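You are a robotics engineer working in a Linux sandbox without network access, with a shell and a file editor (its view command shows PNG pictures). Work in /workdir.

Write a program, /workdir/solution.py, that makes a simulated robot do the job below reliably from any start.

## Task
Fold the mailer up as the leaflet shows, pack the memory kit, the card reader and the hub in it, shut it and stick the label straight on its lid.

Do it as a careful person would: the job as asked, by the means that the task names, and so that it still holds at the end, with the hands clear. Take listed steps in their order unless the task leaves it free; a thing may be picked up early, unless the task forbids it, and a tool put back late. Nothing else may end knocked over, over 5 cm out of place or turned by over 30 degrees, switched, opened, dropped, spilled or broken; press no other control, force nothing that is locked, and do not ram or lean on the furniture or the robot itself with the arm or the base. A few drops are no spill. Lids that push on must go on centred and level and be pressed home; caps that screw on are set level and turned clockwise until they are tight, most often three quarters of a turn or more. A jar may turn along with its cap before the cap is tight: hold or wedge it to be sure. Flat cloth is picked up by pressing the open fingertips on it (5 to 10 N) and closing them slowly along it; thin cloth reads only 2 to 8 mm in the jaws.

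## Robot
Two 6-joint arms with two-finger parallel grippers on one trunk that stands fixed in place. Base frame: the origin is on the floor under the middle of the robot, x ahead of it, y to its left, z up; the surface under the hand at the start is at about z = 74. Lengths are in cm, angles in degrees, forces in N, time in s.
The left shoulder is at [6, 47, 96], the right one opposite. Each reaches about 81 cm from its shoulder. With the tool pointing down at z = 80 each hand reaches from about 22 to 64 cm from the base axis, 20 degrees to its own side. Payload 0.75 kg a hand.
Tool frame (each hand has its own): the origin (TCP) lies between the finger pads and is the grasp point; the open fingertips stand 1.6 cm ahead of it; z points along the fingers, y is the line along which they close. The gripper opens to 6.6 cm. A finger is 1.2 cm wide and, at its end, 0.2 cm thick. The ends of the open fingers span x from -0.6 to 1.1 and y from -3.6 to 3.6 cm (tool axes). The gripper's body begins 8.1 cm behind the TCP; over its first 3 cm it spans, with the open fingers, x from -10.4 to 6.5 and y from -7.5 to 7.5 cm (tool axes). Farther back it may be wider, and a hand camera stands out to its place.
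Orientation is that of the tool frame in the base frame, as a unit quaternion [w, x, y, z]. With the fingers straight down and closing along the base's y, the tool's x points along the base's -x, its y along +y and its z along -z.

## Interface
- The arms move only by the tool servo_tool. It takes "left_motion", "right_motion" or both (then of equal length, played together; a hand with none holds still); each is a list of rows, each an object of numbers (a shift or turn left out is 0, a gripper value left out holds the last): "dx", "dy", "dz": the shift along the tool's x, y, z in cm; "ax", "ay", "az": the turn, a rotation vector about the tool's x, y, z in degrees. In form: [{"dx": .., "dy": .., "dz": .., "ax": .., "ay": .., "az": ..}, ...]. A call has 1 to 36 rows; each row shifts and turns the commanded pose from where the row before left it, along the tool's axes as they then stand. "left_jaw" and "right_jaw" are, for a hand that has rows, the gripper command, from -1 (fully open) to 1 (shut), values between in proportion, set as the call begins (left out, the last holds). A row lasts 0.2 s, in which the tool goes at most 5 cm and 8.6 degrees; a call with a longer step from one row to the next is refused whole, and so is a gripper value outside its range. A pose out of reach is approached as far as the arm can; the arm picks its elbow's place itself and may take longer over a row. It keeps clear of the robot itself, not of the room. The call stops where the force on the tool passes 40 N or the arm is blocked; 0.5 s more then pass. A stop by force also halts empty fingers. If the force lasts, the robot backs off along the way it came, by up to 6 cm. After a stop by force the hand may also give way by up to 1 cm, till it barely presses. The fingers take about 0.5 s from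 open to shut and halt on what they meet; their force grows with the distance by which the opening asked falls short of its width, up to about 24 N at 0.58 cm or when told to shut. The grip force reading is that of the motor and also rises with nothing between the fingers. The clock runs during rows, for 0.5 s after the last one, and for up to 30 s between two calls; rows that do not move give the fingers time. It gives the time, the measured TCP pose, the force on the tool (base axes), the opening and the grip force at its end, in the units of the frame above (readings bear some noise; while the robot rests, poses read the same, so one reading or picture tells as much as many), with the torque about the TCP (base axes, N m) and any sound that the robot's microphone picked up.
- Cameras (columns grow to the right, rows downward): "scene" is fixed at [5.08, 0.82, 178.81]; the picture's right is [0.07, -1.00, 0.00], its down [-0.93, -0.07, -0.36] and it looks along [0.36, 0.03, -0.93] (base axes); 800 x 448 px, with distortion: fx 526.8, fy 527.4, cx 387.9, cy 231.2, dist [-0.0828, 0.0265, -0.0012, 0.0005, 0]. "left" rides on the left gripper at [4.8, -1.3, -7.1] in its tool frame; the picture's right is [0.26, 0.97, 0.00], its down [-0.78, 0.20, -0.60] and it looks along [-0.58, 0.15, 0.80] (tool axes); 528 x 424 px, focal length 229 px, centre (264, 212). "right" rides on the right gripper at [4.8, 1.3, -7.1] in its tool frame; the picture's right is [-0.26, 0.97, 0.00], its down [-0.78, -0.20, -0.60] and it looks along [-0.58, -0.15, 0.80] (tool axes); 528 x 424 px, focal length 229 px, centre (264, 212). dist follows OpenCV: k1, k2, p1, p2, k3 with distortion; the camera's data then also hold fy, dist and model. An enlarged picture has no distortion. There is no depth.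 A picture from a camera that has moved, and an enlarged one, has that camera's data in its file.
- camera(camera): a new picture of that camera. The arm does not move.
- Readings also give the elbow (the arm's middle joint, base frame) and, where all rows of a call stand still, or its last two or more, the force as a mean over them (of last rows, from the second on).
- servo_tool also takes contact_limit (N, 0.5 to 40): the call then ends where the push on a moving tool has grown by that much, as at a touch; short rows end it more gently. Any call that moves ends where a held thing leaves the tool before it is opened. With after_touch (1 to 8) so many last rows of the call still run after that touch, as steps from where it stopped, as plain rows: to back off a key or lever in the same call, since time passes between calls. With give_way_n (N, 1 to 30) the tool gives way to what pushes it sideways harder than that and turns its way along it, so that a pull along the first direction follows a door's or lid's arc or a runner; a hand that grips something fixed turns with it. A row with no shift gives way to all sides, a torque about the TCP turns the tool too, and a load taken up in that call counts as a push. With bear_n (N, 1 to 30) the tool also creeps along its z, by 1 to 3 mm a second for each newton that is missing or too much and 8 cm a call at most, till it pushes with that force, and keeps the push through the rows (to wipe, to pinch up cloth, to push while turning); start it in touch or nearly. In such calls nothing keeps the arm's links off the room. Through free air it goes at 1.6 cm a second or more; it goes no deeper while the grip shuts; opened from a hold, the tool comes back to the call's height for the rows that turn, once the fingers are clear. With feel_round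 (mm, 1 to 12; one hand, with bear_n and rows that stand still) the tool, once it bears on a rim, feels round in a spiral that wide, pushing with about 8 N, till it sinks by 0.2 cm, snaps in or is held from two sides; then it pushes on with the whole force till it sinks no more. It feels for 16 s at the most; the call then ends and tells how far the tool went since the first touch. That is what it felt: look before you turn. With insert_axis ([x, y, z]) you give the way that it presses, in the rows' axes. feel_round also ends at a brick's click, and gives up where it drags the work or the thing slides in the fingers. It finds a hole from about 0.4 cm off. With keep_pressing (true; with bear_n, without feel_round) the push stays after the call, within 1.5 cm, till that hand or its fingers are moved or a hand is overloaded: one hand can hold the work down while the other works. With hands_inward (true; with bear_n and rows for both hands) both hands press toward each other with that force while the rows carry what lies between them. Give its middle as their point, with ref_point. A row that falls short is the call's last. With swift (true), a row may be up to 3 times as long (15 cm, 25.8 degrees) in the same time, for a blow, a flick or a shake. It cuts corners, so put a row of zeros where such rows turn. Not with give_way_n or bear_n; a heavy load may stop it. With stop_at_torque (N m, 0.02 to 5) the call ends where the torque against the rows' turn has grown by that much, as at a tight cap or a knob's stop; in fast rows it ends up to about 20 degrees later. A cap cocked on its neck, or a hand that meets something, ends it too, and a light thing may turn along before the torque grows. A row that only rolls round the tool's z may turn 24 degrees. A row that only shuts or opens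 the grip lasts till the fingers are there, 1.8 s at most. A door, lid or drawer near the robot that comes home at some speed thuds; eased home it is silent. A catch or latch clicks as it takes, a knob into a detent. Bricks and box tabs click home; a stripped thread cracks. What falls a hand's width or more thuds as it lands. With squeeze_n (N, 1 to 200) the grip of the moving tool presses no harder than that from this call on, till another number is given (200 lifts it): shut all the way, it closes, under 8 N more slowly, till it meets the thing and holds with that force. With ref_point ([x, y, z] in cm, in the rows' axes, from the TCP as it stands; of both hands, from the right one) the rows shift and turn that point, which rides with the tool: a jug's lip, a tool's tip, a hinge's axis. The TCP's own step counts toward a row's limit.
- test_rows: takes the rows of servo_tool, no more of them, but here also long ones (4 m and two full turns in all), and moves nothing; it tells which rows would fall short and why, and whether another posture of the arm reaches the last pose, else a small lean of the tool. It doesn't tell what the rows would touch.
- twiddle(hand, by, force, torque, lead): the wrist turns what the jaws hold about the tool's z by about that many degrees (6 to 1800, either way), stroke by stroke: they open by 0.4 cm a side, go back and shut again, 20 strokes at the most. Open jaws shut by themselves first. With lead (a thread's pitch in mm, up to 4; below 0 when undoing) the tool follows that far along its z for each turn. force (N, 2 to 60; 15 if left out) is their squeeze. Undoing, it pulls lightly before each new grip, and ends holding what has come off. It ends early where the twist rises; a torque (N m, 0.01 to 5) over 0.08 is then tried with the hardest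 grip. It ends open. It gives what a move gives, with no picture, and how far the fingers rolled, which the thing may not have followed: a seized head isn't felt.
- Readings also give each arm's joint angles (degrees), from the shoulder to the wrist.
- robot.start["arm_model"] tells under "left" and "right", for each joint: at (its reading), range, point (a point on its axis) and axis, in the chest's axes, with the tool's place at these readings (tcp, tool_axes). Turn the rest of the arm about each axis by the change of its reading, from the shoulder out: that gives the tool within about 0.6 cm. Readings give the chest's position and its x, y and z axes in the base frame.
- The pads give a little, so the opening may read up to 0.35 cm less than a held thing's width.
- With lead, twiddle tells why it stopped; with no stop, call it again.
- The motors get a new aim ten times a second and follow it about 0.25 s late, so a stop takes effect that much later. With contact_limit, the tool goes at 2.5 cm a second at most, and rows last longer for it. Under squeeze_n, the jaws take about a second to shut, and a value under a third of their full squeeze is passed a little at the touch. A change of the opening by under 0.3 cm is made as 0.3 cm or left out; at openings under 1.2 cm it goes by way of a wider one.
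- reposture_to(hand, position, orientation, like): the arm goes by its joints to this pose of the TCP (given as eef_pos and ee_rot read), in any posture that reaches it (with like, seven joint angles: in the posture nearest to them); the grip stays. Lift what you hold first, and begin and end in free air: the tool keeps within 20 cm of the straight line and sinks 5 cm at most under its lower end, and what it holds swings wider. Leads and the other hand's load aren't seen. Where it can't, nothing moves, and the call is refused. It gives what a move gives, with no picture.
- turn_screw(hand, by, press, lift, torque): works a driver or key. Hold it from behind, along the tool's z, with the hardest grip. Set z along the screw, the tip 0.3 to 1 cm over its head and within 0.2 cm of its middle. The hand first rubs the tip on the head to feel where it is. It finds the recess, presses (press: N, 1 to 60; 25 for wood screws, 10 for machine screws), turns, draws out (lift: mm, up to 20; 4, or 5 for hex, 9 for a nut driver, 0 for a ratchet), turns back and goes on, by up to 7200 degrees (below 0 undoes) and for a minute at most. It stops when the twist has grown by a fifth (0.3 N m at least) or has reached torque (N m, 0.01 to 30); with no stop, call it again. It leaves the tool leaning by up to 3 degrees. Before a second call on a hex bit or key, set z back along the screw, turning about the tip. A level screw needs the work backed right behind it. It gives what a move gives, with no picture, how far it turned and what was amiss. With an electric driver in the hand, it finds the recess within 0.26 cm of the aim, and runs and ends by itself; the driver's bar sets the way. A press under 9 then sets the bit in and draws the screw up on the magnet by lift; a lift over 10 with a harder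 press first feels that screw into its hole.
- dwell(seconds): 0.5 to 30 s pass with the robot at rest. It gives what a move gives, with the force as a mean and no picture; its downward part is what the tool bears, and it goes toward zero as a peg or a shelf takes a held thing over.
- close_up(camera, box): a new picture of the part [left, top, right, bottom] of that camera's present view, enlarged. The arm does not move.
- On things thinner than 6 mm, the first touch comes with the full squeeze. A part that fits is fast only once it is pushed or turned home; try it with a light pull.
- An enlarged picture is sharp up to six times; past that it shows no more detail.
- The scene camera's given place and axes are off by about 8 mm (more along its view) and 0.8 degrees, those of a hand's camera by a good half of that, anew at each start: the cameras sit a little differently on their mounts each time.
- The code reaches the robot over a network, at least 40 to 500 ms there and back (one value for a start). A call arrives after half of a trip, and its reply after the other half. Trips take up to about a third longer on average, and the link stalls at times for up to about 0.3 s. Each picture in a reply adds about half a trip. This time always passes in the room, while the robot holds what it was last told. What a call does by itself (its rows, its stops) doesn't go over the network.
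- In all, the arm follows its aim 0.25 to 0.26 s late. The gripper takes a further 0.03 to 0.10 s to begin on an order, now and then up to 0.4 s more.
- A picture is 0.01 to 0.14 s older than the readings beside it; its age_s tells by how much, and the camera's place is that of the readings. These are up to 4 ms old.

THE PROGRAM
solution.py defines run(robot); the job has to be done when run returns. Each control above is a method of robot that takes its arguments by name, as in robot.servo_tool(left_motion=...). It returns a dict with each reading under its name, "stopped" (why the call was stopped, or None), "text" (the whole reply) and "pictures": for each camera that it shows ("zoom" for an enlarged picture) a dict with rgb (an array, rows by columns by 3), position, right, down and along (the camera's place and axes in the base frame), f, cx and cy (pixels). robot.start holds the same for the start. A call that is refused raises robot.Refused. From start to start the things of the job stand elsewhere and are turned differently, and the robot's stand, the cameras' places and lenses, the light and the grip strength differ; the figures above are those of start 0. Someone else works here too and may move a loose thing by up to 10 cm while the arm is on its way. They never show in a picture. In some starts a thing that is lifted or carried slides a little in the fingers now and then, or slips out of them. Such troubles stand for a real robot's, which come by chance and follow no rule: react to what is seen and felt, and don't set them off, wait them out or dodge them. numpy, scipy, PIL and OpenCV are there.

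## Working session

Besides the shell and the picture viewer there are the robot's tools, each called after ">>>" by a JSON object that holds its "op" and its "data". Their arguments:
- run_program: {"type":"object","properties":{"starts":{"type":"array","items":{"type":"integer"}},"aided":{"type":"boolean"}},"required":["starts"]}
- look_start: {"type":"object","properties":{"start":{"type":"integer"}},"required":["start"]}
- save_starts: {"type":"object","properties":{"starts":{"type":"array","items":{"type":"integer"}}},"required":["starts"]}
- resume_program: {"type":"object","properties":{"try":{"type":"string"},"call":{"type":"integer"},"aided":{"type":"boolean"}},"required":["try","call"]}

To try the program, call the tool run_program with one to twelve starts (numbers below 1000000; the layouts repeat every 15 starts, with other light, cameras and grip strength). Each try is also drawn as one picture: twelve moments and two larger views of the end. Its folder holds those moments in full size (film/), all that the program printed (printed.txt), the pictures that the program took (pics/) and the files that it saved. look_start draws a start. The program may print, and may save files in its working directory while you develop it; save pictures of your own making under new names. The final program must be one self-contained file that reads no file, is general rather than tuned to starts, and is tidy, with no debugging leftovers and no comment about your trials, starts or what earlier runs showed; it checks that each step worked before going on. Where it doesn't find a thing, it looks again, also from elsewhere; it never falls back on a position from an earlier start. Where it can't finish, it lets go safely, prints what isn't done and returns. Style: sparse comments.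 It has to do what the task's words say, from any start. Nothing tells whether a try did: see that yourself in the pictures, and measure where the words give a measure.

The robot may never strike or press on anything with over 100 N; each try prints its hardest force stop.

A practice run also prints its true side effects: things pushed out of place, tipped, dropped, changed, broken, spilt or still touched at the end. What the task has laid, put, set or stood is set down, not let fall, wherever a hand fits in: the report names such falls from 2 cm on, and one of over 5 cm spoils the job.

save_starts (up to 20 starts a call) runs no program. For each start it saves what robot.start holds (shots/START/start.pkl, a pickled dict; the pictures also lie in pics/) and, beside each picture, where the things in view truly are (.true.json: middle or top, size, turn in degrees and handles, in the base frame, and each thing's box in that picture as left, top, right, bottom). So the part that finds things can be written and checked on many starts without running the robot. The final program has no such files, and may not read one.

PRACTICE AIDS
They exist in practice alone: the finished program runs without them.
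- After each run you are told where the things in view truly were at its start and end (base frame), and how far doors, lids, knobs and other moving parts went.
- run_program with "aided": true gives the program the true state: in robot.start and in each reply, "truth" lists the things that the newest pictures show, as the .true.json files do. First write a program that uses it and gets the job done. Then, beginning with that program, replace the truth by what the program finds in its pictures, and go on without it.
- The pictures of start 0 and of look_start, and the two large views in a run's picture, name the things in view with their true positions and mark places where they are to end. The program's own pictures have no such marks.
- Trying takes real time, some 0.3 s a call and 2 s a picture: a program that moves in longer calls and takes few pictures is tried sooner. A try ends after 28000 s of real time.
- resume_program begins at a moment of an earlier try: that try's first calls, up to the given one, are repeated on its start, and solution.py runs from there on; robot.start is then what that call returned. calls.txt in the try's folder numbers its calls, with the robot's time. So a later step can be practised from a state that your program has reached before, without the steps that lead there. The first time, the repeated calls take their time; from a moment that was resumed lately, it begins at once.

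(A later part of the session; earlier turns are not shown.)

```bash
cd /workdir/dev; cat vis.py match.py
```

```text
TABLE=74.
def ramp(x,a,b): return np.clip((x-a)/(b-a),0,1)
class View:
    """A white-balanced picture with its camera; fix is a turn and a shift that correct the camera's place."""
    def __init__(s,pic,gain=1,sd=(.8,.8)):
        s.pic=pic; s.pos0=s.pivot=np.array(pic['position'],float); s.fix=np.zeros(6); s.sd=np.repeat(sd,3); s.cache={}
        u,_,vt=np.linalg.svd(np.array([pic['right'],pic['down'],pic['along']],float).T); s.R0=u@vt
        im=(cv2.GaussianBlur(pic['rgb'].astype(np.float32),(0,0),.8)+8)*np.float32(gain)
        s.red=np.log(im[...,0]/im[...,1]); s.blue=np.log(im[...,2]/im[...,1]); s.im=im-8; s.shape=im.shape[:2]
        s.lit=ramp(s.im.max(2),28,42); s.mat=ramp(s.red,-.03,-.08)*ramp(s.red,-.6,-.45)*ramp(s.blue,.12,.05)*s.lit
        greens=s.im[...,1][(s.red<-.09)&(s.im[...,1]>90)]; s.level=np.percentile(greens,75) if len(greens)>3000 else 160
    def maps(s,colours):
        if colours not in s.cache: s.cache[colours]=[m.astype(np.float32) for m in colours(s)]
        return s.cache[colours]
    def place(s,fix=None):
        fix=s.fix if fix is None else fix; S=cv2.Rodrigues(np.radians(fix[:3]))[0]
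        return s.pivot+S@(s.pos0-s.pivot)+fix[3:],S@s.R0
    def local(s,P,fix=None):
        p,R=s.place(fix); return (P-p)@R
    def pixel(s,Q):
        c=s.pic; z=np.maximum(Q[...,2],.5); x,y=Q[...,0]/z,Q[...,1]/z
        if 'dist' in c:
            k1,k2,p1,p2,k3=c['dist']; r=np.minimum(x*x+y*y,1.5); k=1+r*(k1+r*(k2+r*k3))
            x,y=x*k+2*p1*x*y+p2*(r+2*x*x),y*k+p1*(r+2*y*y)+2*p2*x*y
        return np.stack([c['cx']-.5+c['f']*x,c['cy']-.5+c.get('fy',c['f'])*y],-1)
    def project(s,P,fix=None): return s.pixel(s.local(P,fix))
    def sample(s,im,px):
        px=np.asarray(px,np.float32); q=px.reshape(len(px),-1,2)
        return cv2.remap(im,q[...,0],q[...,1],cv2.INTER_LINEAR).reshape(px.shape[:-1]+im.shape[2:])
    def fill(s,mask,P,value=1):
        Q=s.local(P); near=Q[:,2]<1
        if near.all(): return
        if near.any():
            a,b=Q[near][:,None],Q[~near][None]
            Q=np.vstack([Q[~near],(a+(b-a)*((1-a[...,2])/(b[...,2]-a[...,2]))[...,None]).reshape(-1,3)])
        cv2.fillConvexPoly(mask,cv2.convexHull(np.int32(np.round(s.pixel(Q)*8))),value,shift=3)
def white_balance(pic):
    """The gains that give the mat its usual green in this camera."""
    v=View(pic); Q=v.local(np.array([(x,y,TABLE) for x in range(22,60) for y in range(-45,56)])); px=v.pixel(Q[Q[:,2]>5])
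    green,red,blue=(v.sample(im,px) for im in(v.im[...,1],v.red,v.blue)); lit=green>80
    mat=lit&(np.abs(red-np.percentile(red[lit],20))<.04)
    return np.exp([-.145-np.median(red[mat]),0,-.08-np.median(blue[mat])])
def card_colours(v):
    """How much each pixel looks like the thing, how much like its background, and a signal that falls across its edge."""
    card=ramp(v.red,-.02,.03)*ramp(v.red,.55,.45)*ramp(v.blue,-.04,-.09)*ramp(v.blue,-.75,-.6)*v.lit
    return card,v.mat,v.im[...,0]-v.im[...,1]
def hues(v):
    red=ramp(v.red,.25,.38)*ramp(v.red+v.blue,.15,.28); blue=ramp(v.blue,.13,.24)*ramp(v.red,0,-.1); bright=v.im[...,1]/v.level
    yellow=ramp(v.blue+2*v.red,-.12,-.24)*ramp(v.blue,-.22,-.32)*ramp(v.red,-.1,-.04)*ramp(bright,.45,.6)
    cyan=ramp(v.red,-.19,-.27)*ramp(v.blue,-.03,.02)*ramp(v.blue,.24,.15)*ramp(bright,.7,.9)
    return red*v.lit,blue*v.lit,np.maximum(yellow,cyan)
def item_colours(v):
    vivid=np.max(v.maps(hues),0); brown=ramp(v.red,.15,.25)*ramp(v.blue,-.1,-.2)
    return vivid,(1-vivid)*np.maximum(ramp(v.im[...,1],45,60),brown),np.ptp(v.im,axis=2)
def label_colours(v):
    white=ramp(v.im.min(2)/v.level,.95,1.08)*ramp(np.hypot(v.red,v.blue),.13,.08)
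    return white,(1-white)*ramp(v.im[...,1],45,60),v.im.min(2)
def tray_colours(v): return 1-v.mat,v.mat,v.im[...,0]-v.im[...,1]
class Shape:
    """Flat parts of one thickness, to be matched with their outline in pictures."""
    def __init__(s,parts,thick,colours):
        s.parts=[np.array(p,float) for p in parts]; s.thick=thick; s.colours=colours; edges=[]
        for i,A in enumerate(s.parts):
            for a,b in zip(A,np.roll(A,-1,0)):
                L=np.linalg.norm(b-a); k=max(1,int(L/.45)); t=(b-a)/L; o=np.array([t[1],-t[0]]); o*=np.sign(o@(a-A.mean(0)))
                edges+=[(i,*(a+(b-a)*(j+.5)/k),*t,*o) for j in range(k)]
        s.edges=np.array(edges)
    def frames(s,st): return (Rz(st['yaw'])@Rv([st.get('roll',0),st.get('pitch',0),0]))[None],np.array([[st['x'],st['y'],st['z']]])
    def mask(s,view,st):
        mask=np.zeros(view.shape,np.uint8)
        for A,R,t in zip(s.parts,*s.frames(st)): view.fill(mask,np.array([(u,v,w) for u,v in A for w in(0,s.thick)])@R.T+t)
        return mask
    def outline(s,view,st):
        R,t=s.frames(st); E=s.edges; i=E[:,0].astype(int); z=np.zeros((len(i),1))
        def world(p): return np.einsum('nij,nj->ni',R[i],p)+t[i]
        p=np.hstack([E[:,1:3],z+s.thick/2]); Q=view.local(world(p)); px=view.pixel(Q)
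        d=view.project(world(p+.1*np.hstack([E[:,3:5],z])))-px
        n=np.c_[d[:,1],-d[:,0]]/(np.linalg.norm(d,axis=1)[:,None]+1e-9)
        n*=np.sign(((view.project(world(p+.1*np.hstack([E[:,5:7],z])))-px)*n).sum(1)+1e-9)[:,None]
        p[:,2]+=s.thick/2*np.sign(((view.project(world(p+[0,0,.1]))-px)*n).sum(1)); px=view.project(world(p))
        mask=s.mask(view,st).astype(np.float32); h,w=mask.shape
        ok=(Q[:,2]>2)&(px>3).all(1)&(px<[w-4,h-4]).all(1)&(view.sample(mask,px[:,None]+n[:,None]*np.array([2,3.5])[:,None]).max(1)<.3)
        return i[ok],p[ok],px[ok],n[ok],Q[ok,2]/view.pic['f']
    def find_edges(s,view,px,n,reach):
        k=np.arange(-reach-4,reach+5.); line=px[:,None]+n[:,None]*k[:,None]; j=np.arange(4,len(k)-4); r=np.arange(len(px))
        inside,outside,signal=(view.sample(im,line) for im in view.maps(s.colours))
        score=np.minimum((inside[:,j-2]+inside[:,j-3])/2,(outside[:,j+2]+outside[:,j+3])/2)
        best=((score>.6)*((signal[:,j-1]-signal[:,j+1])+30)/(1+(k[j]/reach)**2*2)).argmax(1)
        w=best[:,None]+4+np.arange(-2,3); g=np.maximum(signal[r[:,None],w-1]-signal[r[:,None],w+1],0)**2+1e-6
        return (g*k[w]).sum(1)/g.sum(1),score[r,best]>.6
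    def fit(s,views,st,sd,reaches=(16,10,6,4,3)):
        """Fits the entries of st named in sd, and the views' fixes, to the outline."""
        keys=list(sd); st={**dict.fromkeys(keys,0.),**st}; m=len(keys)
        x0=np.r_[[st[k] for k in keys],np.concatenate([v.fix for v in views])]; x=x0.copy()
        prior=np.r_[[sd[k] for k in keys],np.concatenate([v.sd for v in views])]
        def state(x): return {**st,**dict(zip(keys,map(float,x)))}
        def residual(x):
            R,t=s.frames(state(x))
            return np.concatenate([((v.project(np.einsum('nij,nj->ni',R[i],p)+t[i],x[m+6*k:m+6*k+6])-px)*n).sum(1)/noise for k,(v,(i,p,px,n,noise)) in enumerate(zip(views,found))])
        for reach in reaches:
            found=[]; total=0
            for v in views:
                i,p,px,n,size=s.outline(v,state(x)); total+=len(i)
                d,ok=s.find_edges(v,px,n,reach) if len(i) else (np.zeros(0),np.zeros(0,bool))
                found.append((i[ok],p[ok],(px+n*d[:,None])[ok],n[ok],np.hypot(.5,.04/size[ok])))
            r=residual(x); J=np.array([(residual(x+e)-r)/.01 for e in np.eye(len(x))*.01]).T; dx=np.zeros(len(x))
            for _ in range(6):
                w=1/(1+((r+J@dx)/(reach/2.5))**2)/(reach/3)**2/4
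                H=J.T@(J*w[:,None])+np.diag(prior**-2.); dx=-np.linalg.solve(H,J.T@(w*r)+(x-x0)/prior**2)
            x+=dx
            for k,v in enumerate(views): v.fix=x[m+6*k:m+6*k+6].copy()
        r=residual(x); hits=int((np.abs(r)<2).sum())
        return state(x),dict(hits=hits,share=hits/max(total,1),rms=np.sqrt(np.mean(np.minimum(r*r,9))) if len(r) else 9,sd=dict(zip(keys,np.sqrt(np.diag(np.linalg.inv(H))))),found=found)
    def search(s,views,st,span,turn,step=1.):
        """The best place on a grid about st: the thing's colour inside the outline, the background's outside."""
        c=np.array([st['x'],st['y'],TABLE]); R,t=s.frames(st); probes=[]
        for v in views:
            i,p,px,n,_=s.outline(v,st); k=slice(None,None,max(1,len(i)//90)); inside,outside,_=v.maps(s.colours)
            if not len(i): continue
            P=(np.einsum('nij,nj->ni',R[i],p)+t[i])[k]; d=n[k]@v.place()[1][:,:2].T*.7*step
            probes.append((v,inside-outside,np.vstack([P-d,P+d])-c,np.repeat([1.,-1],len(P))))
        if not probes: return st
        g=np.arange(-span,span+.01,step); shifts=np.array([(x,y,0) for x in g for y in g]); best=(-1e9,0,0)
        for a in np.arange(-turn,turn+.01,3*step):
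            score=sum(v.sample(im,v.project((P@Rz(a).T+c)[None]+shifts[:,None]))@sign for v,im,P,sign in probes)
            best=max(best,(score.max(),a,score.argmax()))
        return {**st,'x':st['x']+shifts[best[2],0],'y':st['y']+shifts[best[2],1],'yaw':st['yaw']+best[1]}
class Slab(Shape):
    def __init__(s,size,colours,hue=None):
        s.half=np.array(size[:2])/2; s.hue=hue; super().__init__([s.half*[(-1,-1),(1,-1),(1,1),(-1,1)]],size[2],colours)
    def locate(s,views,z,xs,ys,cell=.4):
        """Where in the given ranges of x and y the slab lies flat with its foot at z, and how well it shows."""
        x,y=np.meshgrid(np.arange(xs[0]-16,xs[1]+16,cell),np.arange(ys[0]-16,ys[1]+16,cell),indexing='ij'); own=ring=seen=0; best=(-9,0,0)
        for v in views:
            Q=v.local(np.stack([x,y,x*0+z+s.thick*.8],-1)); px=np.where(Q[...,2:]>2,v.pixel(Q),-9); inside,outside,_=v.maps(s.colours)
            own=own+v.sample(inside if s.hue is None else v.maps(hues)[s.hue],px); ring=ring+v.sample(inside,px); seen=seen+v.sample(inside+outside,px)
        grid=np.stack(np.meshgrid(*[np.arange(-15,15.01,cell)]*2,indexing='ij'),-1); allowed=(x>xs[0])&(x<xs[1])&(y>ys[0])&(y<ys[1])
        for yaw in range(-180,0,4):
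            d=(np.abs(grid@Rz(yaw)[:2,:2])-s.half).max(2); kernels=[np.float32(k/k.sum()) for k in((d<0)&(d>-1.2),(d>.2)&(d<1.6))]
            score=np.where(allowed,cv2.filter2D(own/np.maximum(seen,1),-1,kernels[0])-cv2.filter2D(ring/np.maximum(seen,1),-1,kernels[1]),-9)
            best=max(best,(score.max(),yaw,score.argmax()))
        return dict(x=x.flat[best[2]],y=y.flat[best[2]],z=z,yaw=best[1]),best[0]
class Mailer(Shape):
    def __init__(s):
        super().__init__([p[3] for p in PANELS.values()],.3,card_colours); u,v=np.abs(s.edges[:,1]),s.edges[:,2]
        s.corners=[np.array([(u,v,w) for u,v in A for w in(0,.3)]) for A in s.parts]
        s.edges=s.edges[~((u>22.6)&(np.abs(np.abs(v)-2.8)<1.2)|(v<-11.7)&(u<1.3))]
    def frames(s,st):
        G=Rz(st['yaw']); c=np.array([st['x'],st['y'],TABLE]); T=panel_frames(st)
        return np.array([G@T[n][0] for n in PANELS]),np.array([G@T[n][1]+c for n in PANELS])
class Sketch:
    """A coarse copy of a view, to score how well a folded mailer explains its colours and shades."""
    def __init__(s,view,k=4):
        def small(im): return cv2.resize(im.astype(np.float32),None,fx=1/k,fy=1/k,interpolation=cv2.INTER_AREA)
        card,mat,_=view.maps(card_colours); green=np.maximum(view.im[...,1],20); s.view=view; s.k=k
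        s.card=small(card); s.ground=small(np.maximum(mat,(1-card)*ramp(green/view.level,.6,.8))); s.shade=small(card*np.log(green))/(s.card+1e-3)
        y,x=(np.indices(s.card.shape,np.float32)+.5)*k; s.x=(x-view.pic['cx'])/view.pic['f']; s.y=(y-view.pic['cy'])/view.pic['f']
        s.layers={}; s.eye=view.place()
    def layer(s,i,R,t):
        key=i,R.tobytes(),t.tobytes()
        if key not in s.layers:
            R,t=s.eye[1].T@R,(t-s.eye[0])@s.eye[1]; Q=MAILER.corners[i]@R.T+t; px=(s.view.pixel(Q)+.5)/s.k-.5
            mask=np.zeros(s.card.shape,np.uint8); cv2.fillConvexPoly(mask,cv2.convexHull(np.int32(px*16)),1,shift=4)
            at=np.flatnonzero(mask); n=R[:,2]/(R[:,2]@t+.15+1e-6)
            s.layers[key]=at,np.clip(n[0]*s.x.flat[at]+n[1]*s.y.flat[at]+n[2],1/Q[:,2].max(),1/max(Q[:,2].min(),1))
        return s.layers[key]
    def misfit(s,frames):
        """The pixels on the wrong side of the outline, and the spread of shades within each panel."""
        near=np.zeros(s.card.size,np.float32); part=np.zeros(s.card.size,np.intp)
        for i,(R,t) in enumerate(zip(*frames)):
            at,z=s.layer(i,R,t); front=z>near[at]; at=at[front]; near[at]=z[front]; part[at]=i+1
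        at=np.flatnonzero(part); part=part[at]; card,shade=s.card.flat[at],s.shade.flat[at]
        mean=np.bincount(part,card*shade)/(np.bincount(part,card)+1e-3)
        return s.card.sum()-card.sum()+s.ground.flat[at].sum()+card@np.minimum(np.abs(shade-mean[part])*1.5,.8)
MAILER=Mailer(); LABEL=Slab((6,8,0),label_colours); TRAY=Slab((17,24,.8),tray_colours)
ITEMS={'memory kit':Slab((14,4.6,1.6),item_colours,0),'card reader':Slab((11,5,1.6),item_colours,1),'hub':Slab((12,4,1.6),item_colours,2)}
FINGER=np.array([[1.59,1.56,-2],[.81,.04,1.68],[-.17,0,1.6],[-1.42,.33,-2]])
def finger_outline(width):
    out=[]
    for side in(1,-1):
        for a,b,n,t0,t1 in zip(FINGER,FINGER[1:],(16,5,16),(0,.15,0),(1,.9,1)):
            out+=[[*((a+(b-a)*t+[0,width/2,0])*[1,side,1]),*((b-a)*[1,side,1]),side] for t in t0+(t1-t0)*(np.arange(n)+.5)/n]
    return np.array(out)
MOUNT_SD=np.repeat([.4,.5],3)
def fit_mount(view,grey,eye,width):
    """How the hand camera sits on the gripper, from the open fingers' dark outline; returns the fix and its residual function."""
    S=finger_outline(width); x=np.zeros(6); r=np.arange(len(S))
    proj=lambda x,P:view.pixel((P-eye[0]-x[3:])@Rv(x[:3])@eye[1])
    for reach in(44,36,30,20,12,8,5,3):
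        px=proj(x,S[:,:3]); t=proj(x,S[:,:3]+.01*S[:,3:6])-px; n=np.c_[-t[:,1],t[:,0]]*S[:,6:]; n/=np.linalg.norm(n,axis=1)[:,None]
        k=np.arange(-reach-4,reach+5.); g=view.sample(grey,px[:,None]+n[:,None]*k[:,None]); j=np.arange(4,len(k)-4)
        step=(g[:,j+2]-g[:,j-2])*(g[:,j-3]<75)*(g[:,j+3]>85); best=(step/(1+(k[j]/reach)**2)).argmax(1)
        w=best[:,None]+4+np.arange(-2,3); e=np.maximum(g[r[:,None],w+1]-g[r[:,None],w-1],0)**2+1e-6
        ok=step[r,best]>35; px=px+n*((e*k[w]).sum(1)/e.sum(1))[:,None]
        res=lambda x,ok=ok,px=px,n=n:((proj(x,S[ok,:3])-px[ok])*n[ok]).sum(1)/.7
        x=least_squares(lambda x:np.r_[res(x),x/MOUNT_SD],x,loss='soft_l1',f_scale=reach/3,max_nfev=8).x
    return x,res
RANGES=dict(front=(0,96),back=(0,96),lid=(-60,96),flap=(0,104),outer=(0,92),top=(-10,96),inner=(0,110),ear=(-72,112),wing=(0,120))
def usual_folds():
    """Groups of hinges and the angles at which they are apt to rest together."""
    out=[dict(back=b,lid=l) for b,l in((0,0),(0,20),(4,45),(30,45),(60,0),(70,-36),(86,-38),(90,50),(90,90))]
    out+=[dict(front=f,earFL=e,earFR=e) for f,e in((0,0),(45,0),(70,0),(86,-8),(92,-35))]
    return out+[{'outer'+n:a,'top'+n:b,'inner'+n:c} for n in'LR' for a,b,c in((0,0,0),(0,0,14),(0,0,35),(33,0,18),(50,5,30),(52,30,45),(52,55,60),(70,70,80),(90,85,95))]
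def match_folds(views,before,expected):
    """The mailer's place and the angles of its hinges; those that the pictures leave open stay as expected."""
    hoped={**before,**expected}; start=[v.fix.copy() for v in views]
    loose={k:(1 if k in expected else .5 if before[k] else .05)/(4 if k[:3]=='top' else 1) for k in HINGES}
    def refine(st,slack,reaches):
        for v,fix in zip(views,start): v.fix=fix.copy()
        st=MAILER.fit(views,st,dict(x=1,y=1,yaw=3,**{k:slack*loose[k] for k in HINGES}),reaches)[0]
        return {k:0. if k in HINGES and abs(a)<1 else a for k,a in st.items()}
    def surprise(k,a):
        if k in expected: return min(abs(a-hoped[k])*1.5,abs(a-before[k])*1.5+10,40)
        return min(abs(a-before[k])*(2 if before[k] else 10),150)
    def cost(st):
        frames=MAILER.frames(st); return sum(k.misfit(frames) for k in sketches)+sum(surprise(k,st[k]) for k in HINGES)
    sketches=[Sketch(v) for v in views]
    st=min([hoped]+[refine(MAILER.search(views,g,span,turn),2,(16,10,6,4)) for g,span,turn in((hoped,2,12),(hoped,12,39))],key=cost)
    for _ in range(2):
        st=refine(st,3,(10,6,4)); sketches=[Sketch(v) for v in views]
        for change in usual_folds(): st=min(st,{**st,**change},key=cost)
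        for k in HINGES:
            low,high=RANGES[k.rstrip('FBLR')]; children=[n for n in HINGES if PANELS[n][0]==k and n[:3] in('lid','top','inn','fla')]
            st=min([st]+[{**st,k:a} for a in(before[k],hoped[k],*np.linspace(low,high,17))],key=cost)
            st=min([{**st,k:st[k]+d,**{n:st[n]-d*follow for n in children}} for d in(0,-6,-3,3,6) for follow in(0,1) if low-1<st[k]+d<high+1 or not d],key=cost)
    return refine(st,4,(6,4,3))
```

```bash
cd /workdir/dev; cat mot.py fold.py
```

```text
FRICTION=np.array([.3,.58,.53,.28,.18,.36])
STIFF=np.radians([71,250,240,60,75,16])
HANDS=('left','right')
SIDE={'left':-1,'right':1}
class Stuck(Exception): pass
class Arm:
    def __init__(s,name,start):
        s.name=name; s.model=Chain(start['arm_model'][name],np.array(start['chest position'])); s.chain=s.model
        s.read(start); s.aim=s.q.copy(); s.slip=np.array([0,-1.,0,0,0,0]); s.force=np.zeros(3); s.tip=np.array([.32,0,1.6])
        s.cmd=s.model.fk(s.command(s.aim))
        v=View(start['pictures'][name]); p,R=s.model.fk(s.q); s.eye=R.T@(v.pos0-p),R.T@v.R0; s.fix=np.zeros(15)
    def corrected(s,fix):
        c=copy.copy(s.model); c.at=c.at-fix[:6]; c.point=c.point+fix[12:]; c.tcp=c.tcp+fix[12:]; return c
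    def camera(s,q,fix=None):
        fix=s.fix if fix is None else fix; p,R=s.corrected(fix).fk(q)
        return p+R@(s.eye[0]+fix[9:12]),R@Rv(fix[6:9])@s.eye[1],p
    def read(s,r):
        q=np.array(r[s.name+'_joint angles'])[[0,1,3,4,5,6]]
        s.raw=np.array(r[s.name+'_eef_pos']),qR(r[s.name+'_ee_rot'])
        s.q=.5*(q+s.model.ik(s.raw,q)); s.width=r[s.name+'_grip_width']
    def command(s,q):
        p,R,pts,axs=s.model.frames(q)
        def torque(x,f,n=6): return np.einsum('ij,ij->i',np.cross(x-pts,f),axs)/100*(np.arange(6)<n)
        sag=torque(pts[2],[0,0,-4.],2)+torque(pts[4],[0,0,-5.],4)+torque(p-12*R[:,2],[0,0,-1.])
        return q+FRICTION*s.slip+(torque(p+R@s.tip,s.force)-sag)/STIFF
    def step(s,pose,force):
        q=s.chain.ik(pose,s.aim); s.slip=np.clip(s.slip+(q-s.aim)/.12,-1,1); s.aim=q; s.force=force
        return s.model.fk(s.command(q))
    def row(s,to):
        p,R=s.cmd; s.cmd=to
        return dict(zip(('dx','dy','dz','ax','ay','az'),map(float,(*(R.T@(to[0]-p)),*rv(R.T@to[1])))))
    def pose(s): return s.chain.fk(s.aim)
    def now(s): return s.chain.fk(s.q)
def line(a,b,n):
    d=rv(a[1].T@b[1]); return [(a[0]+(b[0]-a[0])*t,a[1]@Rv(d*t)) for t in np.arange(1,n+1)/n]
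def steps(a,b,step): return np.linspace(a,b,int(np.ceil(abs(b-a)/step))+1)[1:]
class Bot:
    """Moves the fingertips through points given in the mailer's frame."""
    clicks=0; carrying=False
    def __init__(s,robot):
        s.robot=robot; s.r=robot.start; s.arm={h:Arm(h,s.r) for h in HANDS}; s.st=dict(x=36.,y=4.,yaw=-90.,**dict.fromkeys(HINGES,0.)); s.scene_fix=np.zeros(6)
        s.scene=s.r['pictures']['scene']; s.gain={k:white_balance(pic) for k,pic in s.r['pictures'].items()}; s.held={}; s.tabs=dict(left=0,right=0); s.frame()
    def frame(s,st=None):
        st=st or s.st; s.c=np.array([st['x'],st['y'],TABLE]); s.G=Rz(st['yaw'])
    def play(s,paths,forces,jaw=None,free=False,**kw):
        todo={h:[s.arm[h].step((s.c+s.G@(p-R@s.arm[h].tip),s.G@R),f) for (p,R),f in zip(v,forces[h])] for h,v in paths.items()}; tries=0
        while any(todo.values()):
            last={h:s.arm[h].cmd for h in todo}; cmds={h:[] for h in todo}
            for to in zip(*todo.values()):
                n=max(max(np.linalg.norm(b[0]-a[0])/4.8,np.linalg.norm(rv(a[1].T@b[1]))/8.4,1) for a,b in zip(last.values(),to))
                for h,b in zip(todo,to): cmds[h]+=line(last[h],b,int(np.ceil(n))); last[h]=b
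            before={h:a.cmd for h,a in s.arm.items()}
            s.r=s.robot.servo_tool(**{h+'_motion':[s.arm[h].row(c) for c in v[:36]] for h,v in cmds.items()},**{h+'_jaw':float(np.clip(1-w/3.3,-1,1)) for h,w in(jaw or {}).items()},**kw)
            stop=s.r['stopped']; s.clicks+=s.r['text'].count('click'); todo={h:v[36:] for h,v in cmds.items()}
            for a in s.arm.values(): a.read(s.r)
            if not stop: continue
            for a in s.arm.values(): a.cmd=a.raw
            tries+=1
            if s.carrying or 'left the tool' not in s.r['text'] or tries>3:
                for a in s.arm.values(): a.aim=a.q.copy(); a.force=np.zeros(3)
                return stop
            k=int(re.search(r'stopped in row (\d+)',s.r['text'] +'stopped in row 1').group(1))-1; n=len(next(iter(cmds.values())))
            todo={h:[cmds[h][i] if h in cmds else before[h] for i in[k,*range(k,n)]] for h in HANDS}
        if free:
            for h in paths:
                a=s.arm[h]; a.cmd=a.model.fk(a.command(a.aim)+.6*(a.q-a.aim)*(np.abs(a.slip)>.99))
    def at(s,h,real=False):
        a=s.arm[h]; p,R=a.now() if real else a.pose(); return s.G.T@(p+R@a.tip-s.c),s.G.T@R
    def lag(s,h): return s.at(h,True)[0]-s.at(h)[0]
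    def tip(s,**t):
        for h,y in t.items(): s.arm[h].tip=np.array([.32,y,1.6])
    def mv(s,step=3.,jaw=None,force={},free=False,turn=6.,kw={},rows=2,**to):
        to={h:v if isinstance(v,list) else [v] for h,v in to.items()}
        segs=max(map(len,to.values())); cur={h:s.at(h) for h in to}; paths={h:[] for h in to}
        for i in range(segs):
            nxt={h:v[min(i,len(v)-1)] for h,v in to.items()}
            nxt={h:(cur[h][0] if p is None else np.array(p,float),cur[h][1] if R is None else R) for h,(p,R) in nxt.items()}
            n=max(max(np.linalg.norm(nxt[h][0]-cur[h][0])/step,np.linalg.norm(rv(cur[h][1].T@nxt[h][1]))/turn,1 if segs>1 else rows) for h in to)
            for h in to: paths[h]+=line(cur[h],nxt[h],int(np.ceil(n)))
            cur=nxt
        forces={}
        for h,v in paths.items():
            f0=s.arm[h].force; f1=s.G@np.array(force[h],float) if h in force else f0
            forces[h]=[f0+(f1-f0)*min(1,(k+1)/min(len(v),4)) for k in range(len(v))]
        return s.play(paths,forces,jaw,free,**kw)
    def path(s,A,jaw=None,**fn):
        P={h:[f(a) for a in A] for h,f in fn.items()}
        return s.play({h:[(np.array(p[0],float),p[1]) for p in v] for h,v in P.items()},{h:[s.G@np.array(p[2],float) for p in v] for h,v in P.items()},jaw)
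    def press(s,**f): return s.mv(rows=4,force=f,**{h:(None,None) for h in f})
    def grip(s,**j): return s.mv(rows=3,jaw=j,**{h:(None,None) for h in j})
    def land(s,**to):
        for z in (4,1.2): s.mv(free=True,step=2 if z==4 else 1,**{h:(np.add(p,[0,0,z]),R) for h,(p,R) in to.items()})
        return s.mv(step=.4,**to)
    def feel(s,h,p,R):
        p=np.array([p[0],p[1],0.]); a=s.arm[h]; s.land(**{h:(p+[0,0,.3],R)})
        for z in(-.2,-.5,-.8):
            s.mv(step=.15,force={h:(0,0,-4)},**{h:(p+[0,0,z],R)})
            if s.lag(h)[2]>.15: break
        dz=s.at(h,True)[0][2]; a.fix[14]-=dz; a.chain=a.corrected(a.fix)
        s.mv(force={h:(0,0,-1)},**{h:(p,R)})
    def hand_view(s,h,sd=(.3,.15)):
        a=s.arm[h]; r=s.robot.camera(camera=h); v=View(r['pictures'][h],s.gain[h],sd); v.q=a.q.copy()
        v.pos0,v.R0,v.pivot=a.camera(v.q); return v
    def scene_view(s,P=None,size=None,sd=(.1,.1)):
        if P is None: pic=s.robot.camera(camera='scene')['pictures']['scene']
        else:
            v=View(s.scene); v.fix=s.scene_fix; x,y=v.project(np.array(P,float)); H,W=v.shape
            h=min(v.pic['f']*size/v.local(P)[2]/2,H/2); w=h*W/H; x=np.clip(x,w,W-w); y=np.clip(y,h,H-h)
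            pic=s.robot.close_up(camera='scene',box=[int(x-w),int(y-h),int(x+w),int(y+h)])['pictures']['zoom']
        v=View(pic,s.gain['scene'],sd); v.fix=s.scene_fix.copy(); return v
OPEN=6.6
def outward(h,lean=0,tv=0,roll=0): return ori(90-SIDE[h]*(90+roll),SIDE[h]*lean,tv)
def across(h,lean=0,tv=0): return ori(-90,SIDE[h]*lean,tv)
def letter(h): return h[0].upper()
def viewpoint(h,kind='side'):
    u,v,z,R={'side':(17,-2,15,outward(h,20)),'front':(11,-6,14,across(h,12)),'end':(19,-6,12,across(h,8)),'rear':(16,12,13,outward(h,20)),'aft':(18,4,14,outward(h,20))}[kind]
    return np.array([SIDE[h]*u,v,z],float),R
LABEL_SPOT=np.array([1,0,6.65]); LABEL_GRIP=np.array([1.6,-3.1,0]); LABEL_TOOL=Rz(-10)@across('right',70)
class Folder(Bot):
    """The folding moves; h is the hand that works and o the one that holds the mailer down."""
    prised=False
    def park(s):
        for h in list(s.held): s.release(h)
        s.tip(left=0,right=0); s.mv(free=True,jaw=dict(left=OPEN,right=OPEN),**{h:viewpoint(h) for h in HANDS})
    def take_views(s,kinds):
        free=[h for h in HANDS if h not in s.held]; views=[]; s.tip(**dict.fromkeys(free,0))
        for kind in kinds:
            s.mv(free=True,jaw=dict.fromkeys(free,OPEN),**{h:viewpoint(h,kind) for h in free}); views+=[s.hand_view(h) for h in free]
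        return views
    def pinch(s,h):
        s.grip(**{h:0}); return s.arm[h].width>.05
    def hold(s,h,p,R,width,force):
        if s.held.get(h)!=p:
            for k in list(s.held): s.release(k)
            s.tip(**{h:0}); s.mv(free=True,jaw={h:width},**{h:[((SIDE[h]*9,-1,14),R),(np.add(p,[0,0,8]),R)]}); s.land(**{h:(p,R)}); s.held[h]=p
        s.press(**{h:(0,0,-force)})
    def unhold(s,h):
        s.held.pop(h,None); s.press(**{h:(0,0,0)}); p,R=s.at(h); s.mv(free=True,**{h:(p+[0,0,3],R)})
    def release(s,h):
        s.unhold(h); p,R=s.at(h); s.mv(free=True,**{h:[((p[0]+SIDE[h]*2,min(p[1],0),11),R),viewpoint(h)]})
    def bear_down(s,h,arc,angle,goal):
        force=14; seen=[]
        for _ in range(24):
            a=angle(*s.at(h,True)); seen.append(a)
            if a>goal or len(seen)>6 and a<seen[-4]+.5: break
            force=np.clip(force+np.clip(30-np.linalg.norm(s.r[h+'_force']),-3,3),10,28); p,R,F=arc(min(a+5,goal+2))
            if s.mv(rows=4,force={h:np.array(F)*force/np.linalg.norm(F)},**{h:(p,R)}): force-=8
        return a
    def front_wall(s,h,o,push=12):
        sd=SIDE[h]; a0=max(s.st['front'],0); first=a0<3 or a0<12 and not s.prised; s.prised=first; gap=min(6.4*cs(a0)[1],2); u=sd*4.5
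        s.hold(o,(-sd*1,5.8,.3),outward(o,38),OPEN,17); H=s.at(o); s.tip(**{h:sd*3.3})
        def arc(a):
            c,n=cs(a); F=np.interp(a,[0,25,60],[push,push*.85,0])*np.interp(a0,[2,8],[1,.6]); N=np.interp(a,[a0,a0+8],[0,4.5])
            edge=on_panel(dict(front=min(a,90)),'front',u,np.interp(a,[25,60],[-11.4,-11.6]),0)-[0,0,np.interp(a,[50,90],[gap+.05,1.2])]
            face=on_panel(dict(front=a),'front',u,np.interp(a,[90,130],[-10.6,-11]),0)
            return edge if a<=90 else face,outward(h,np.interp(a,[30,90],[0,22]),np.interp(a,[0,30],[-7,-2])),(0,F*c+N*n*np.interp(a,[132,145],[1,.6]),-F*n+N*c)
        def holder(a): return (*H,(0,-np.interp(a,[30,60,130],[arc(a0)[2][1]*.7,3,1]),-17))
        p,R,F=arc(a0); s.mv(free=True,jaw={h:OPEN},**{h:((sd*8,-11,10),outward(h,10))})
        s.feel(h,p+[0,-1.6,0],R); s.mv(step=.3,**{h:(p+[0,-.6,0],R)}); s.mv(step=.3,force={h:F,o:holder(0)[2]},**{h:(p,R),o:(None,None)})
        s.path(steps(a0,30 if first else 135,3),**{h:arc,o:holder})
        if not first:
            reached=s.bear_down(h,arc,lambda p,R:180-np.degrees(np.arcsin(np.clip((p[2]-.3)/5.6,0,1))),145)
            s.path(steps(reached,105,6),**{h:lambda a:(*arc(a)[:2],(0,0,0))})
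        p,R=s.at(h); s.mv(free=True,force={h:(0,0,0),o:(0,0,-17)},**{h:[(p+[0,-1.5,2],R),(p+[sd*2,-1.5,5],outward(h,20))],o:(None,None)})
        s.observe('side',**dict(front=6) if first else dict(front=85,earFL=-8,earFR=-8))
    def back_wall(s,h,o):
        s.hold(o,(SIDE[h]*2,-2,.4),outward(o,25,-8),0,16)
        if s.st['lid']+s.st['back']<8:
            s.prise_lid(h,o); s.observe('rear',lid=20,back=2)
        elif s.raise_lid(h,o):
            s.haul_back(h,o); s.park(); s.observe('front','side',back=84,lid=-33,earBL=-38,earBR=-38)
        else: s.observe('rear',lid=45,back=4)
    def lid_tool(s,h,a,lean=0,tv=0): return Rz(-SIDE[h]*np.degrees(np.arctan(.35*max(cs(a)[0],0))))@outward(h,lean,tv)
    def prise_lid(s,h,o,push=10):
        sd=SIDE[h]; s.tip(**{h:-sd*3.3}); s.mv(free=True,jaw={h:OPEN},**{h:((sd*12,18,11),s.lid_tool(h,0,10))})
        def arc(a):
            c,n=cs(a); N=np.interp(a,[0,14],[0,2.5]); back=min(a/2,14)
            return on_panel(dict(back=back,lid=a-back),'lid',sd*10.2,20.6)-[0,0,.2],s.lid_tool(h,a,0,np.interp(a,[0,30],[8,2])),(-sd*.33*push,-push*c-N*n,-push*n+N*c)
        p,R,F=arc(0); s.feel(h,p+[sd*.5,1.5,0],R); s.mv(step=.3,**{h:(p+[sd*.2,.6,0],R)})
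        s.mv(step=.3,force={h:F,o:(sd*2,push*.65,-17)},**{h:(p,R),o:(None,None)}); s.path(steps(0,48,3),**{h:arc})
        s.mv(free=True,step=1.5,force={h:(0,0,0),o:(0,0,-16)},**{h:(s.at(h)[0]+[sd*1,3.5,.5],None),o:(None,None)})
        s.mv(free=True,**{h:(s.at(h)[0]+[sd*4,-1,4],outward(h,20))})
    def raise_lid(s,h,o):
        sd=SIDE[h]; s.tip(**{h:-sd*3.3}); a0=s.st['lid']+s.st['back']; gap=min(9*cs(a0)[1],1.8)
        def arc(a):
            c,n=cs(a); back=s.st['back']+np.interp(a,[a0,a0+20],[0,8]); N=np.interp(a,[a0,a0+15],[0,3]); F=np.interp(a,[0,50],[4,0])
            p=on_panel(dict(back=back,lid=a-back),'lid',sd*np.interp(a,[60,90],[10.4,8.3]),20.8,0)-[0,0,np.interp(a,[45,65,90],[gap,2,4.3])]
            return p,s.lid_tool(h,a,np.interp(a,[25,85],[0,25]),np.interp(a,[0,30],[8,0])),(-sd*.33*(F+N*n),-F*c-N*n,-F*n+N*c)
        p,R,F=arc(a0); s.mv(free=True,jaw={h:OPEN},**{h:(p+[sd*3,1.3,8],s.lid_tool(h,a0,15))})
        s.land(**{h:(p+[sd*.4,1.3,0],R)}); s.mv(step=.4,force={h:F,o:(0,2,-16)},**{h:(p,R),o:(None,None)})
        s.path(steps(a0,90,3),**{h:arc}); p,R=s.at(h); s.tip(**{h:0})
        for w in(5,3.5,2,0): s.mv(jaw={h:w},**{h:(p+[0,-w/2-.15,0],R)})
        if s.pinch(h): return True
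        s.grip(**{h:3}); s.mv(free=True,force={h:(0,0,0)},**{h:(p+[sd*9,0,6],R)})
    def haul_back(s,h,o):
        sd=SIDE[h]
        def at(a,lid): return on_panel(dict(back=a,lid=lid-a),'lid',sd*8.3,16.6),outward(h,25,90-lid)
        def arc(a):
            c,n=cs(a); k=np.interp(a,[120,132],[0,1])
            return *at(a,np.interp(a,[10,55,105,120,135,150],[90,90,64,62,85,105])),(1-k)*np.interp(a,[8,20],[0,5])*np.array([0,-n,c])+k*np.array([0,0,-10])
        s.path(steps(s.st['back']+8,122,4),**{h:arc})
        s.held.pop(o); s.press(**{o:(0,0,0)}); p,R=s.at(o); s.mv(free=True,**{o:[(p+[-sd*1,0,2],R),(p+[-sd*18,0,8],R)]})
        s.path(steps(122,140,3),**{h:arc})
        s.bear_down(h,arc,lambda p,R:180-np.degrees(np.arcsin(np.clip((p[2]-.15-4.73*np.hypot(R[0,1],R[1,1]))/6.46,0,1))),160)
        s.mv(step=1,force={h:(0,0,-12)},**{h:[at(166,lid) for lid in(100,90,80)]})
        s.path(steps(166,95,5),**{h:lambda a:(*at(a,np.interp(a,[95,130,166],[58,62,80])),(0,0,np.interp(a,[130,166],[0,-12])))})
        s.grip(**{h:4}); p,R=s.at(h); s.mv(free=True,**{h:(p+R@[5,0,-8],R)})
    def fold_ear(s,h,o,wall,top=172):
        sd=SIDE[h]; name='ear'+letter(wall)+letter(h); vs=1 if wall=='back' else -1; e0=s.st[name]; s.hold(o,(-sd*1.9,-1,.3),across(o),OPEN,20); s.tip(**{h:0})
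        def arc(e,off=0,load=1):
            R,t=panel_frames({**s.st,name:e})[name]
            return R@[sd*12.7,vs*7.9,-.2-off]+t,Rz(-sd*vs*np.interp(e,[60,172],[0,24]))@outward(h,45),R[:,2]*load*np.interp(e,[e0,e0+20],[0,2.5])
        p,R,_=arc(e0,1.6)
        s.mv(free=True,jaw={h:0},**{h:[((sd*18,p[1]*.5,11),R),(p+[sd*5.5,0,5.5],R),(p+[sd*2,0,2],R),(p,R)]})
        s.mv(step=.5,**{h:arc(e0)[:2]}); H=s.at(o); s.path(steps(e0,top,5),**{h:arc,o:lambda e:(*H,arc(e)[2]*[-1,-1,0]+[0,0,-20])}); s.press(**{o:(0,0,-20)})
        s.path(steps(top,80,8),**{h:lambda e:arc(e,.3,0)}); s.mv(free=True,**{h:(s.at(h)[0]+[sd*5,0,6],None)})
        s.observe('aft' if wall=='front' else 'side',**{name:88,wall:s.st[wall]-6})
    def tuck_ears(s,h):
        sd=SIDE[h]; R=outward(h,45); s.tip(**{h:0}); s.mv(free=True,jaw={h:4},**{h:[((sd*15,0,9),R),((sd*12,0,2.7),R)]})
        s.mv(step=.6,force={h:(-sd*3,0,0)},**{h:((sd*7.2,0,2.7),R)}); s.mv(step=.6,force={h:(0,0,0)},**{h:((sd*11,0,2.7),R)})
        s.mv(free=True,**{h:((sd*15,0,9),R)})
    def side_wall(s,h,o):
        n=letter(h)
        if s.st['outer'+n]>22: return s.roll_side(h,o)
        s.hold(o,(SIDE[o]*3,-1,.3),across(o),4,17)
        if s.st['inner'+n]>6:
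            s.raise_side(h,o); s.observe('end',**{'outer'+n:34,'top'+n:-3,'inner'+n:s.st['inner'+n]+4})
        else:
            if h=='right': s.tuck_ears(h)
            s.prise_side(h,o); s.observe('end',**{'inner'+n:13})
    def prise_side(s,h,o,push=8):
        sd=SIDE[h]; n='inner'+letter(h); s.tip(**{h:-sd*3.3}); s.mv(free=True,jaw={h:OPEN},**{h:((sd*22,0,10),across(h))})
        def arc(a):
            c,k=cs(a); N=np.interp(a,[0,12],[0,3.3]); F=np.interp(a,[0,35,60],[push,push,push*.6])
            return on_panel({n:a},n,sd*22.3,0)-[0,0,np.interp(a,[0,60],[.2,.4])],across(h,np.interp(a,[0,14],[7,0])),(-sd*(F*c+N*k),0,-F*k+N*c)
        p,R,F=arc(0); s.feel(h,p+[sd*1.4,0,0],R); s.mv(step=.3,**{h:(p+[sd*.4,0,0],R)}); s.mv(step=.3,force={h:F,o:(sd*5,0,-17)},**{h:(p,R),o:(None,None)})
        a=45; s.path(steps(0,a,3),**{h:arc})
        while a<64 and s.at(h,True)[0][2]<4.3: s.path(steps(a,a+3,1.5),**{h:arc}); a+=3
        s.mv(free=True,step=1.5,force={h:(0,0,0),o:(0,0,-17)},**{h:(s.at(h)[0]+[sd*3,0,1.5],across(h,10)),o:(None,None)})
    def raise_side(s,h,o):
        sd=SIDE[h]; n=letter(h); s.tip(**{h:-sd*3.3}); c0=s.st['inner'+n]; c1=10+c0/.56; gap=min(6.2*cs(c0)[1]-.1,1.8)
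        def arc(a):
            g={'outer'+n:max(a,0),'top'+n:np.interp(a,[-10,14,40],[0,10,6]),'inner'+n:np.interp(a,[-10,14,40],[c0,c1,c1-5])}; t=sum(g.values())
            edge=on_panel(g,'inner'+n,sd*22.7,0,0)-[0,0,gap]; face=on_panel(g,'inner'+n,sd*(22.7-gap),0,0)
            return edge if t<90 else face,across(h,np.interp(t,[60,100],[8,15])),np.interp(a,[-10,10,30,70],[0,1,.7,.5])*np.array([-sd*4,0,1.5])
        p,R,_=arc(-10); s.mv(free=True,jaw={h:OPEN},**{h:(p+[sd*1.3,0,8],R)}); s.land(**{h:(p+[sd*1.3,0,0],R)}); s.mv(step=.5,**{h:(p,R)})
        s.path(steps(-10,70,2.5),**{h:arc})
        s.path(steps(70,35,6),**{h:lambda a:(arc(a)[0]+[sd*(70-a)/12,0,0],arc(a)[1],(0,0,0))}); s.mv(free=True,**{h:(s.at(h)[0]+[sd*2,0,5],None)})
    def brace(s,o):
        """Draws the two ears on this hand's side together, which stands the front and back walls upright."""
        sd=SIDE[o]; R=Rz(-sd*8)@outward(o,60); s.tip(**{o:0}); p=np.array([sd*5.8,.4,5.9])
        s.mv(free=True,jaw={o:OPEN},**{o:(p+[0,0,5],R)}); s.land(**{o:(p,R)}); s.press(**{o:(0,0,-12)})
        for w in steps(6.6,.4,1.3): s.mv(jaw={o:w},force={o:(0,0,-15)},**{o:((*p[:2],np.interp(w,[.4,6.6],[5,5.9])),R)})
        s.mv(rows=3,jaw={o:1.6},force={o:(0,0,-12)},**{o:((*p[:2],5.3),R)})
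    def roll_side(s,h,o):
        """Rolls the inner wall over the ears, pinches it to the outer wall and presses the ridge till both tabs click."""
        sd=SIDE[h]; n=letter(h); a0=s.st['outer'+n]; b0=np.clip(s.st['top'+n],0,65); c0=min(s.st['inner'+n],60); c1=min(10+c0/.56,max(c0,48))
        t0=a0+b0+c0; t1=96+b0+c0+(c1-c0)*.35; t2=104+b0+c1; t3=178+c1
        def shape(t):
            a=np.interp(t,[t0,t1],[a0,91]); b=np.interp(t,[t0,t1,t2,t3],[b0,b0+5,b0+13,87]); lean=np.interp(t,[185,219,240,270],[35,20,0,4])
            d=np.interp(t,[120,145,219,240],[1.7,1.9,2.8,4.6]); F,c=panel_frames({'outer'+n:a,'top'+n:b,'inner'+n:t-a-b})['inner'+n]
            p=F@[sd*(16.5+d),0,0]+c; edge=F@[sd*22.7,0,0]+c
            if t<80: p[2]=max(p[2],edge[2]-3.3); p[0]=edge[0]-sd*(edge[2]-p[2])*.2
            if t>240: p[2]=shape(240)[0][2]
            N=np.interp(t,[t0,t1,t2,t2+15],[0,3,22/d,19/d])*np.interp(t,[225,245],[1,0]); T=np.interp(t,[t1,t2],[0,.25])*N
            return p,across(h,lean,np.interp(t,[150,205],[0,-10])),F@[sd*T,0,N]*[np.interp(t,[180,195],[1,0]),1,1],(9.48-sd*p[0])/cs(lean)[0]
        if o in s.held: s.unhold(o); s.mv(free=True,**{o:[((-sd*3,-1,9),None),((-sd*8,0,12),None)]})
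        if s.st['outer'+letter(o)]>80: s.seat(o,15,8.3)
        else: s.brace(o)
        p,R,_,_=shape(t0); off=np.array([sd*2,0,3*max(-cs(t0)[0],0)]); s.tip(**{h:sd*1.8}); s.clicks=0
        s.mv(free=True,jaw={h:3.6},**{h:[(p+off+[sd*.5,0,6],R),(p+off,R)]}); s.mv(step=.5,**{h:(p,R)})
        T=[t2+12]+[t for t in(169,181,194,206,218,229,240,250,260,270) if t>t2+17]; s.path(steps(t0,T[0],3),**{h:shape})
        for start,end in zip(T,T[1:]):
            w=shape(end)[3]; s.tip(**{h:sd*w/2}); s.path(steps(start,end,3),jaw={h:w},**{h:shape})
        s.grip(**{h:0}); s.tip(**{h:0}); p=s.at(h)[0]; pinched=s.arm[h].width<1.8
        for lift,push in((.4,10),(.4,14)) if pinched else ():
            s.mv(force={h:(0,0,0)},**{h:(p+[0,0,lift],across(h,8+10*lift,-10))})
            s.mv(force={h:(0,0,-push)},**{h:(p+[0,0,-.4],across(h,0,-10))})
            if s.clicks>1: break
        s.mv(force={h:(0,0,0)},**{h:(s.at(h,True)[0],None)}); s.grip(**{h:3.6}); s.mv(free=True,**{h:(s.at(h)[0]+[0,1.2,7],None)})
        if pinched: s.seat(h,20,8.3); s.unhold(h)
        s.tabs[h]+=s.clicks; s.press(**{o:(0,0,0)}); s.mv(free=True,**{o:[(s.at(o)[0]+[0,0,z],None) for z in(1,2,3,7)]}); s.park()
        s.observe('front','side',front=88,back=86,**{'outer'+n:90,'top'+n:88,'inner'+n:92,'earF'+n:90,'earB'+n:90})
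        if s.st['outer'+n]<75: s.tabs[h]=0
    def seat(s,h,force=18,u=8.4,v=0,width=5):
        """Presses two fingertips on the ridge of a side wall."""
        sd=SIDE[h]; R=outward(h,55); s.tip(**{h:0}); p=np.array([sd*u,v,7.05])
        s.mv(free=True,jaw={h:width},**{h:(p+[0,0,4],R)}); s.land(**{h:(p,R)}); s.press(**{h:(0,0,-force)})
    def fold_wing(s,h,o):
        sd=SIDE[h]; n='wing'+letter(h); L0=s.st['lid']; s.tip(**{h:0})
        def arc(w,off=0,load=1):
            R,t=panel_frames({**s.st,n:max(w,0),'lid':np.interp(w,[-10,14,50,90,130,175,190],[L0,-10,-14,-30,-52,-68,-76])})[n]; W=[50,90,130,175]
            return R@[sd*13,17.2,-.2-off]+t,Rz(-sd*np.interp(w,W,[0,5,15,20]))@outward(h,np.interp(w,W,[55,50,42,32])),R[:,2]*load*np.interp(w,[-10,14,40],[0,4.5,4])
        p,R,_=arc(-10,2.2); s.mv(free=True,jaw={h:0},**{h:[((sd*20,0,14),R),(p+[sd*6,0,1],R),(p,R)]})
        s.hold(o,(sd*2.5,-.5,.3),outward(o,18,-6),1.5,20); s.mv(step=.5,**{h:arc(-10)[:2]}); s.path(steps(-10,175,4),**{h:arc})
        s.path(steps(175,80,8),**{h:lambda w:arc(w,.5,0)}); s.mv(free=True,**{h:(s.at(h)[0]+[sd*7,-2,2],None)})
        s.unhold(o); s.mv(free=True,**{o:(s.at(o)[0]+[0,-2,7],None)}); s.park(); s.observe('front','side',lid=-38,**{n:94})
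    def fold_flap(s,h,o):
        sd=SIDE[h]; L0=s.st['lid']+s.st['back']-90
        def at(L,tilt): return on_panel(dict(back=90,lid=L),'flap',-sd*1,22.6,.35),outward(h,np.interp(tilt,[20,50],[12,5]),-tilt)
        def arc(k,load=1): return *at(L0+k*(-62-L0),20+k*39),np.array([0,3,-3*k])*load
        s.seat(o,19); p,R=at(L0,20); s.tip(**{h:sd*3.3})
        s.mv(free=True,jaw={h:OPEN},**{h:[((sd*12,0,20),R),(p-R[:,2]*7+[0,-.5,0],R)]}); s.mv(step=1,**{h:(p+[0,-.5,0],R)})
        for w in(5.2,3.8,2.4,1.2,0): s.tip(**{h:sd*w/2}); s.mv(jaw={h:w},force={h:(0,3,0)},**{h:(p,R)})
        s.grip(**{h:0}); s.path(steps(0,1,.06),**{h:arc}); s.path(steps(1,.25,.1),**{h:lambda k:arc(k,0)})
        s.grip(**{h:3.3}); p,R=s.at(h); s.mv(free=True,**{h:(p-R[:,2]*9,R)}); s.unhold(o); s.park(); s.observe('side',lid=-39,flap=67)
    def shut(s,h,o):
        """One finger brings the lid over while the other bends the flap in; the holder leaves before the lid reaches it."""
        sd=SIDE[h]; L0=s.st['lid']+s.st['back']-90; f0=min(s.st['flap'],72); s.tip(**{h:-sd*3.3}); bias=np.zeros(3)
        def arc(t):
            L=np.interp(t,[L0,38,50,70,110],[L0,38,44,49,89]); f=np.interp(t,[L0,0,50,70,79,110],[f0,f0+6,f0+6,112,110,90]); g=dict(back=90,lid=L,flap=f)
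            c,n=cs(f); d=np.sqrt(6.6**2-(5*n)**2)-5*c; d=np.interp(t,[38,50],[-1.2,d]) if t<=79 else np.interp(t,[79,90,110],[d,5.9,4.6])
            A=on_panel(g,'lid' if d>0 else 'flap',0,22.25-d+.1*np.sign(d),0); front=max(on_panel(g,'flap',0,27.1,0)[2],7.5)
            tilt=np.degrees(np.arcsin(np.clip((front-A[2])/6.6,-1,1))); tilt=np.interp(t,[L0,0,30,46,50],[-15,0,8,8,tilt]) if t<=79 else np.interp(t,[79,110],[tilt,3])
            return A+bias,outward(h,np.interp(t,[20,45],[18,10]),tilt),(0,np.interp(t,[L0,0,38,50,70,110],[0,-2,0,0,2,0]),np.interp(t,[L0,0,38,79,110],[0,-1,-2,-3,-8]))
        s.seat(o,19,8.4,-2,4.2); p,R,_=arc(L0); H=s.at(o); holder={o:lambda t:(*H,(sd*1,-.7*arc(t)[2][1],-19))}
        s.mv(free=True,jaw={h:OPEN},**{h:[((sd*12,0,20),R),(p-R[:,2]*8+[0,1,0],R)]}); s.mv(step=1,**{h:(p+[0,1,0],R)}); s.mv(step=.5,**{h:(p,R)})
        T=[L0,0,22,38,44,50,57,64,70,76,82,110]
        for t0,t1 in zip(T,T[1:]):
            if t0==82: s.press(**{o:(0,0,0)}); s.mv(free=True,**{o:(H[0]+[-sd*6,0,1],None)}); holder={}
            if s.path(steps(t0,t1,4 if t1<=38 else 1.5),**{h:arc},**holder): break
            bias[:]=np.clip(bias-.6*(s.lag(h)+bias),-1,1)
        s.press(left=(0,0,0),right=(0,0,0)); s.mv(free=True,**{k:(s.at(k)[0]+[SIDE[k]*2,0,7],None) for k in HANDS}); s.park(); s.observe('front','side',lid=91,flap=88)
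    def item_path(s,h,o):
        """The way in over the side wall, ahead of the lid's wing."""
        s.mv(step=1.5,**{h:[(p,outward(h)) for p in((SIDE[h]*18,-4,9),(0,-3.3,9),(0,.2,9))]})
    def lay_label(s,h,o,p=LABEL_SPOT+LABEL_GRIP,R=LABEL_TOOL):
        """Rolls the label down from its free end, pins it with the other hand, draws the fingers out and rubs it on."""
        s.tip(left=0,right=0); Q=outward(o,25); c=LABEL_SPOT
        s.mv(step=.5,**{h:(p+[-.4,0,2.6],R)}); s.mv(step=.2,**{h:[(p+[-.3,0,1.6],R),(p+[0,0,.6],R)]})
        s.mv(free=True,jaw={o:3},**{o:(c+[-2,1.5,5],Q)}); s.land(**{o:(c+[-2,1.5,0],Q)}); s.press(**{o:(0,0,-8)})
        s.carrying=False; p=p+[0,0,1.1]; s.mv(rows=5,jaw={h:1.3},**{h:(p,R)}); s.mv(step=.4,**{h:(p-R[:,2]*6,R)})
        s.mv(free=True,**{h:[(p+[8,0,5],R),((18,-2,16),across(h,30))]})
        for u,w in((0,2),(0,6.4),(2.2,6.4),(2.2,2),(-2.2,6.4),(-2.2,2)):
            s.mv(step=1,force={o:(0,0,0)},**{o:(s.at(o)[0]+[0,0,1.5],None)}); s.mv(rows=3,jaw={o:w},**{o:(c+[u,0,1.5],Q)})
            s.mv(step=.4,force={o:(0,0,-8)},**{o:(c+[u,0,0],Q)}); s.press(**{o:(0,0,-8)})
        s.unhold(o); s.park()
```

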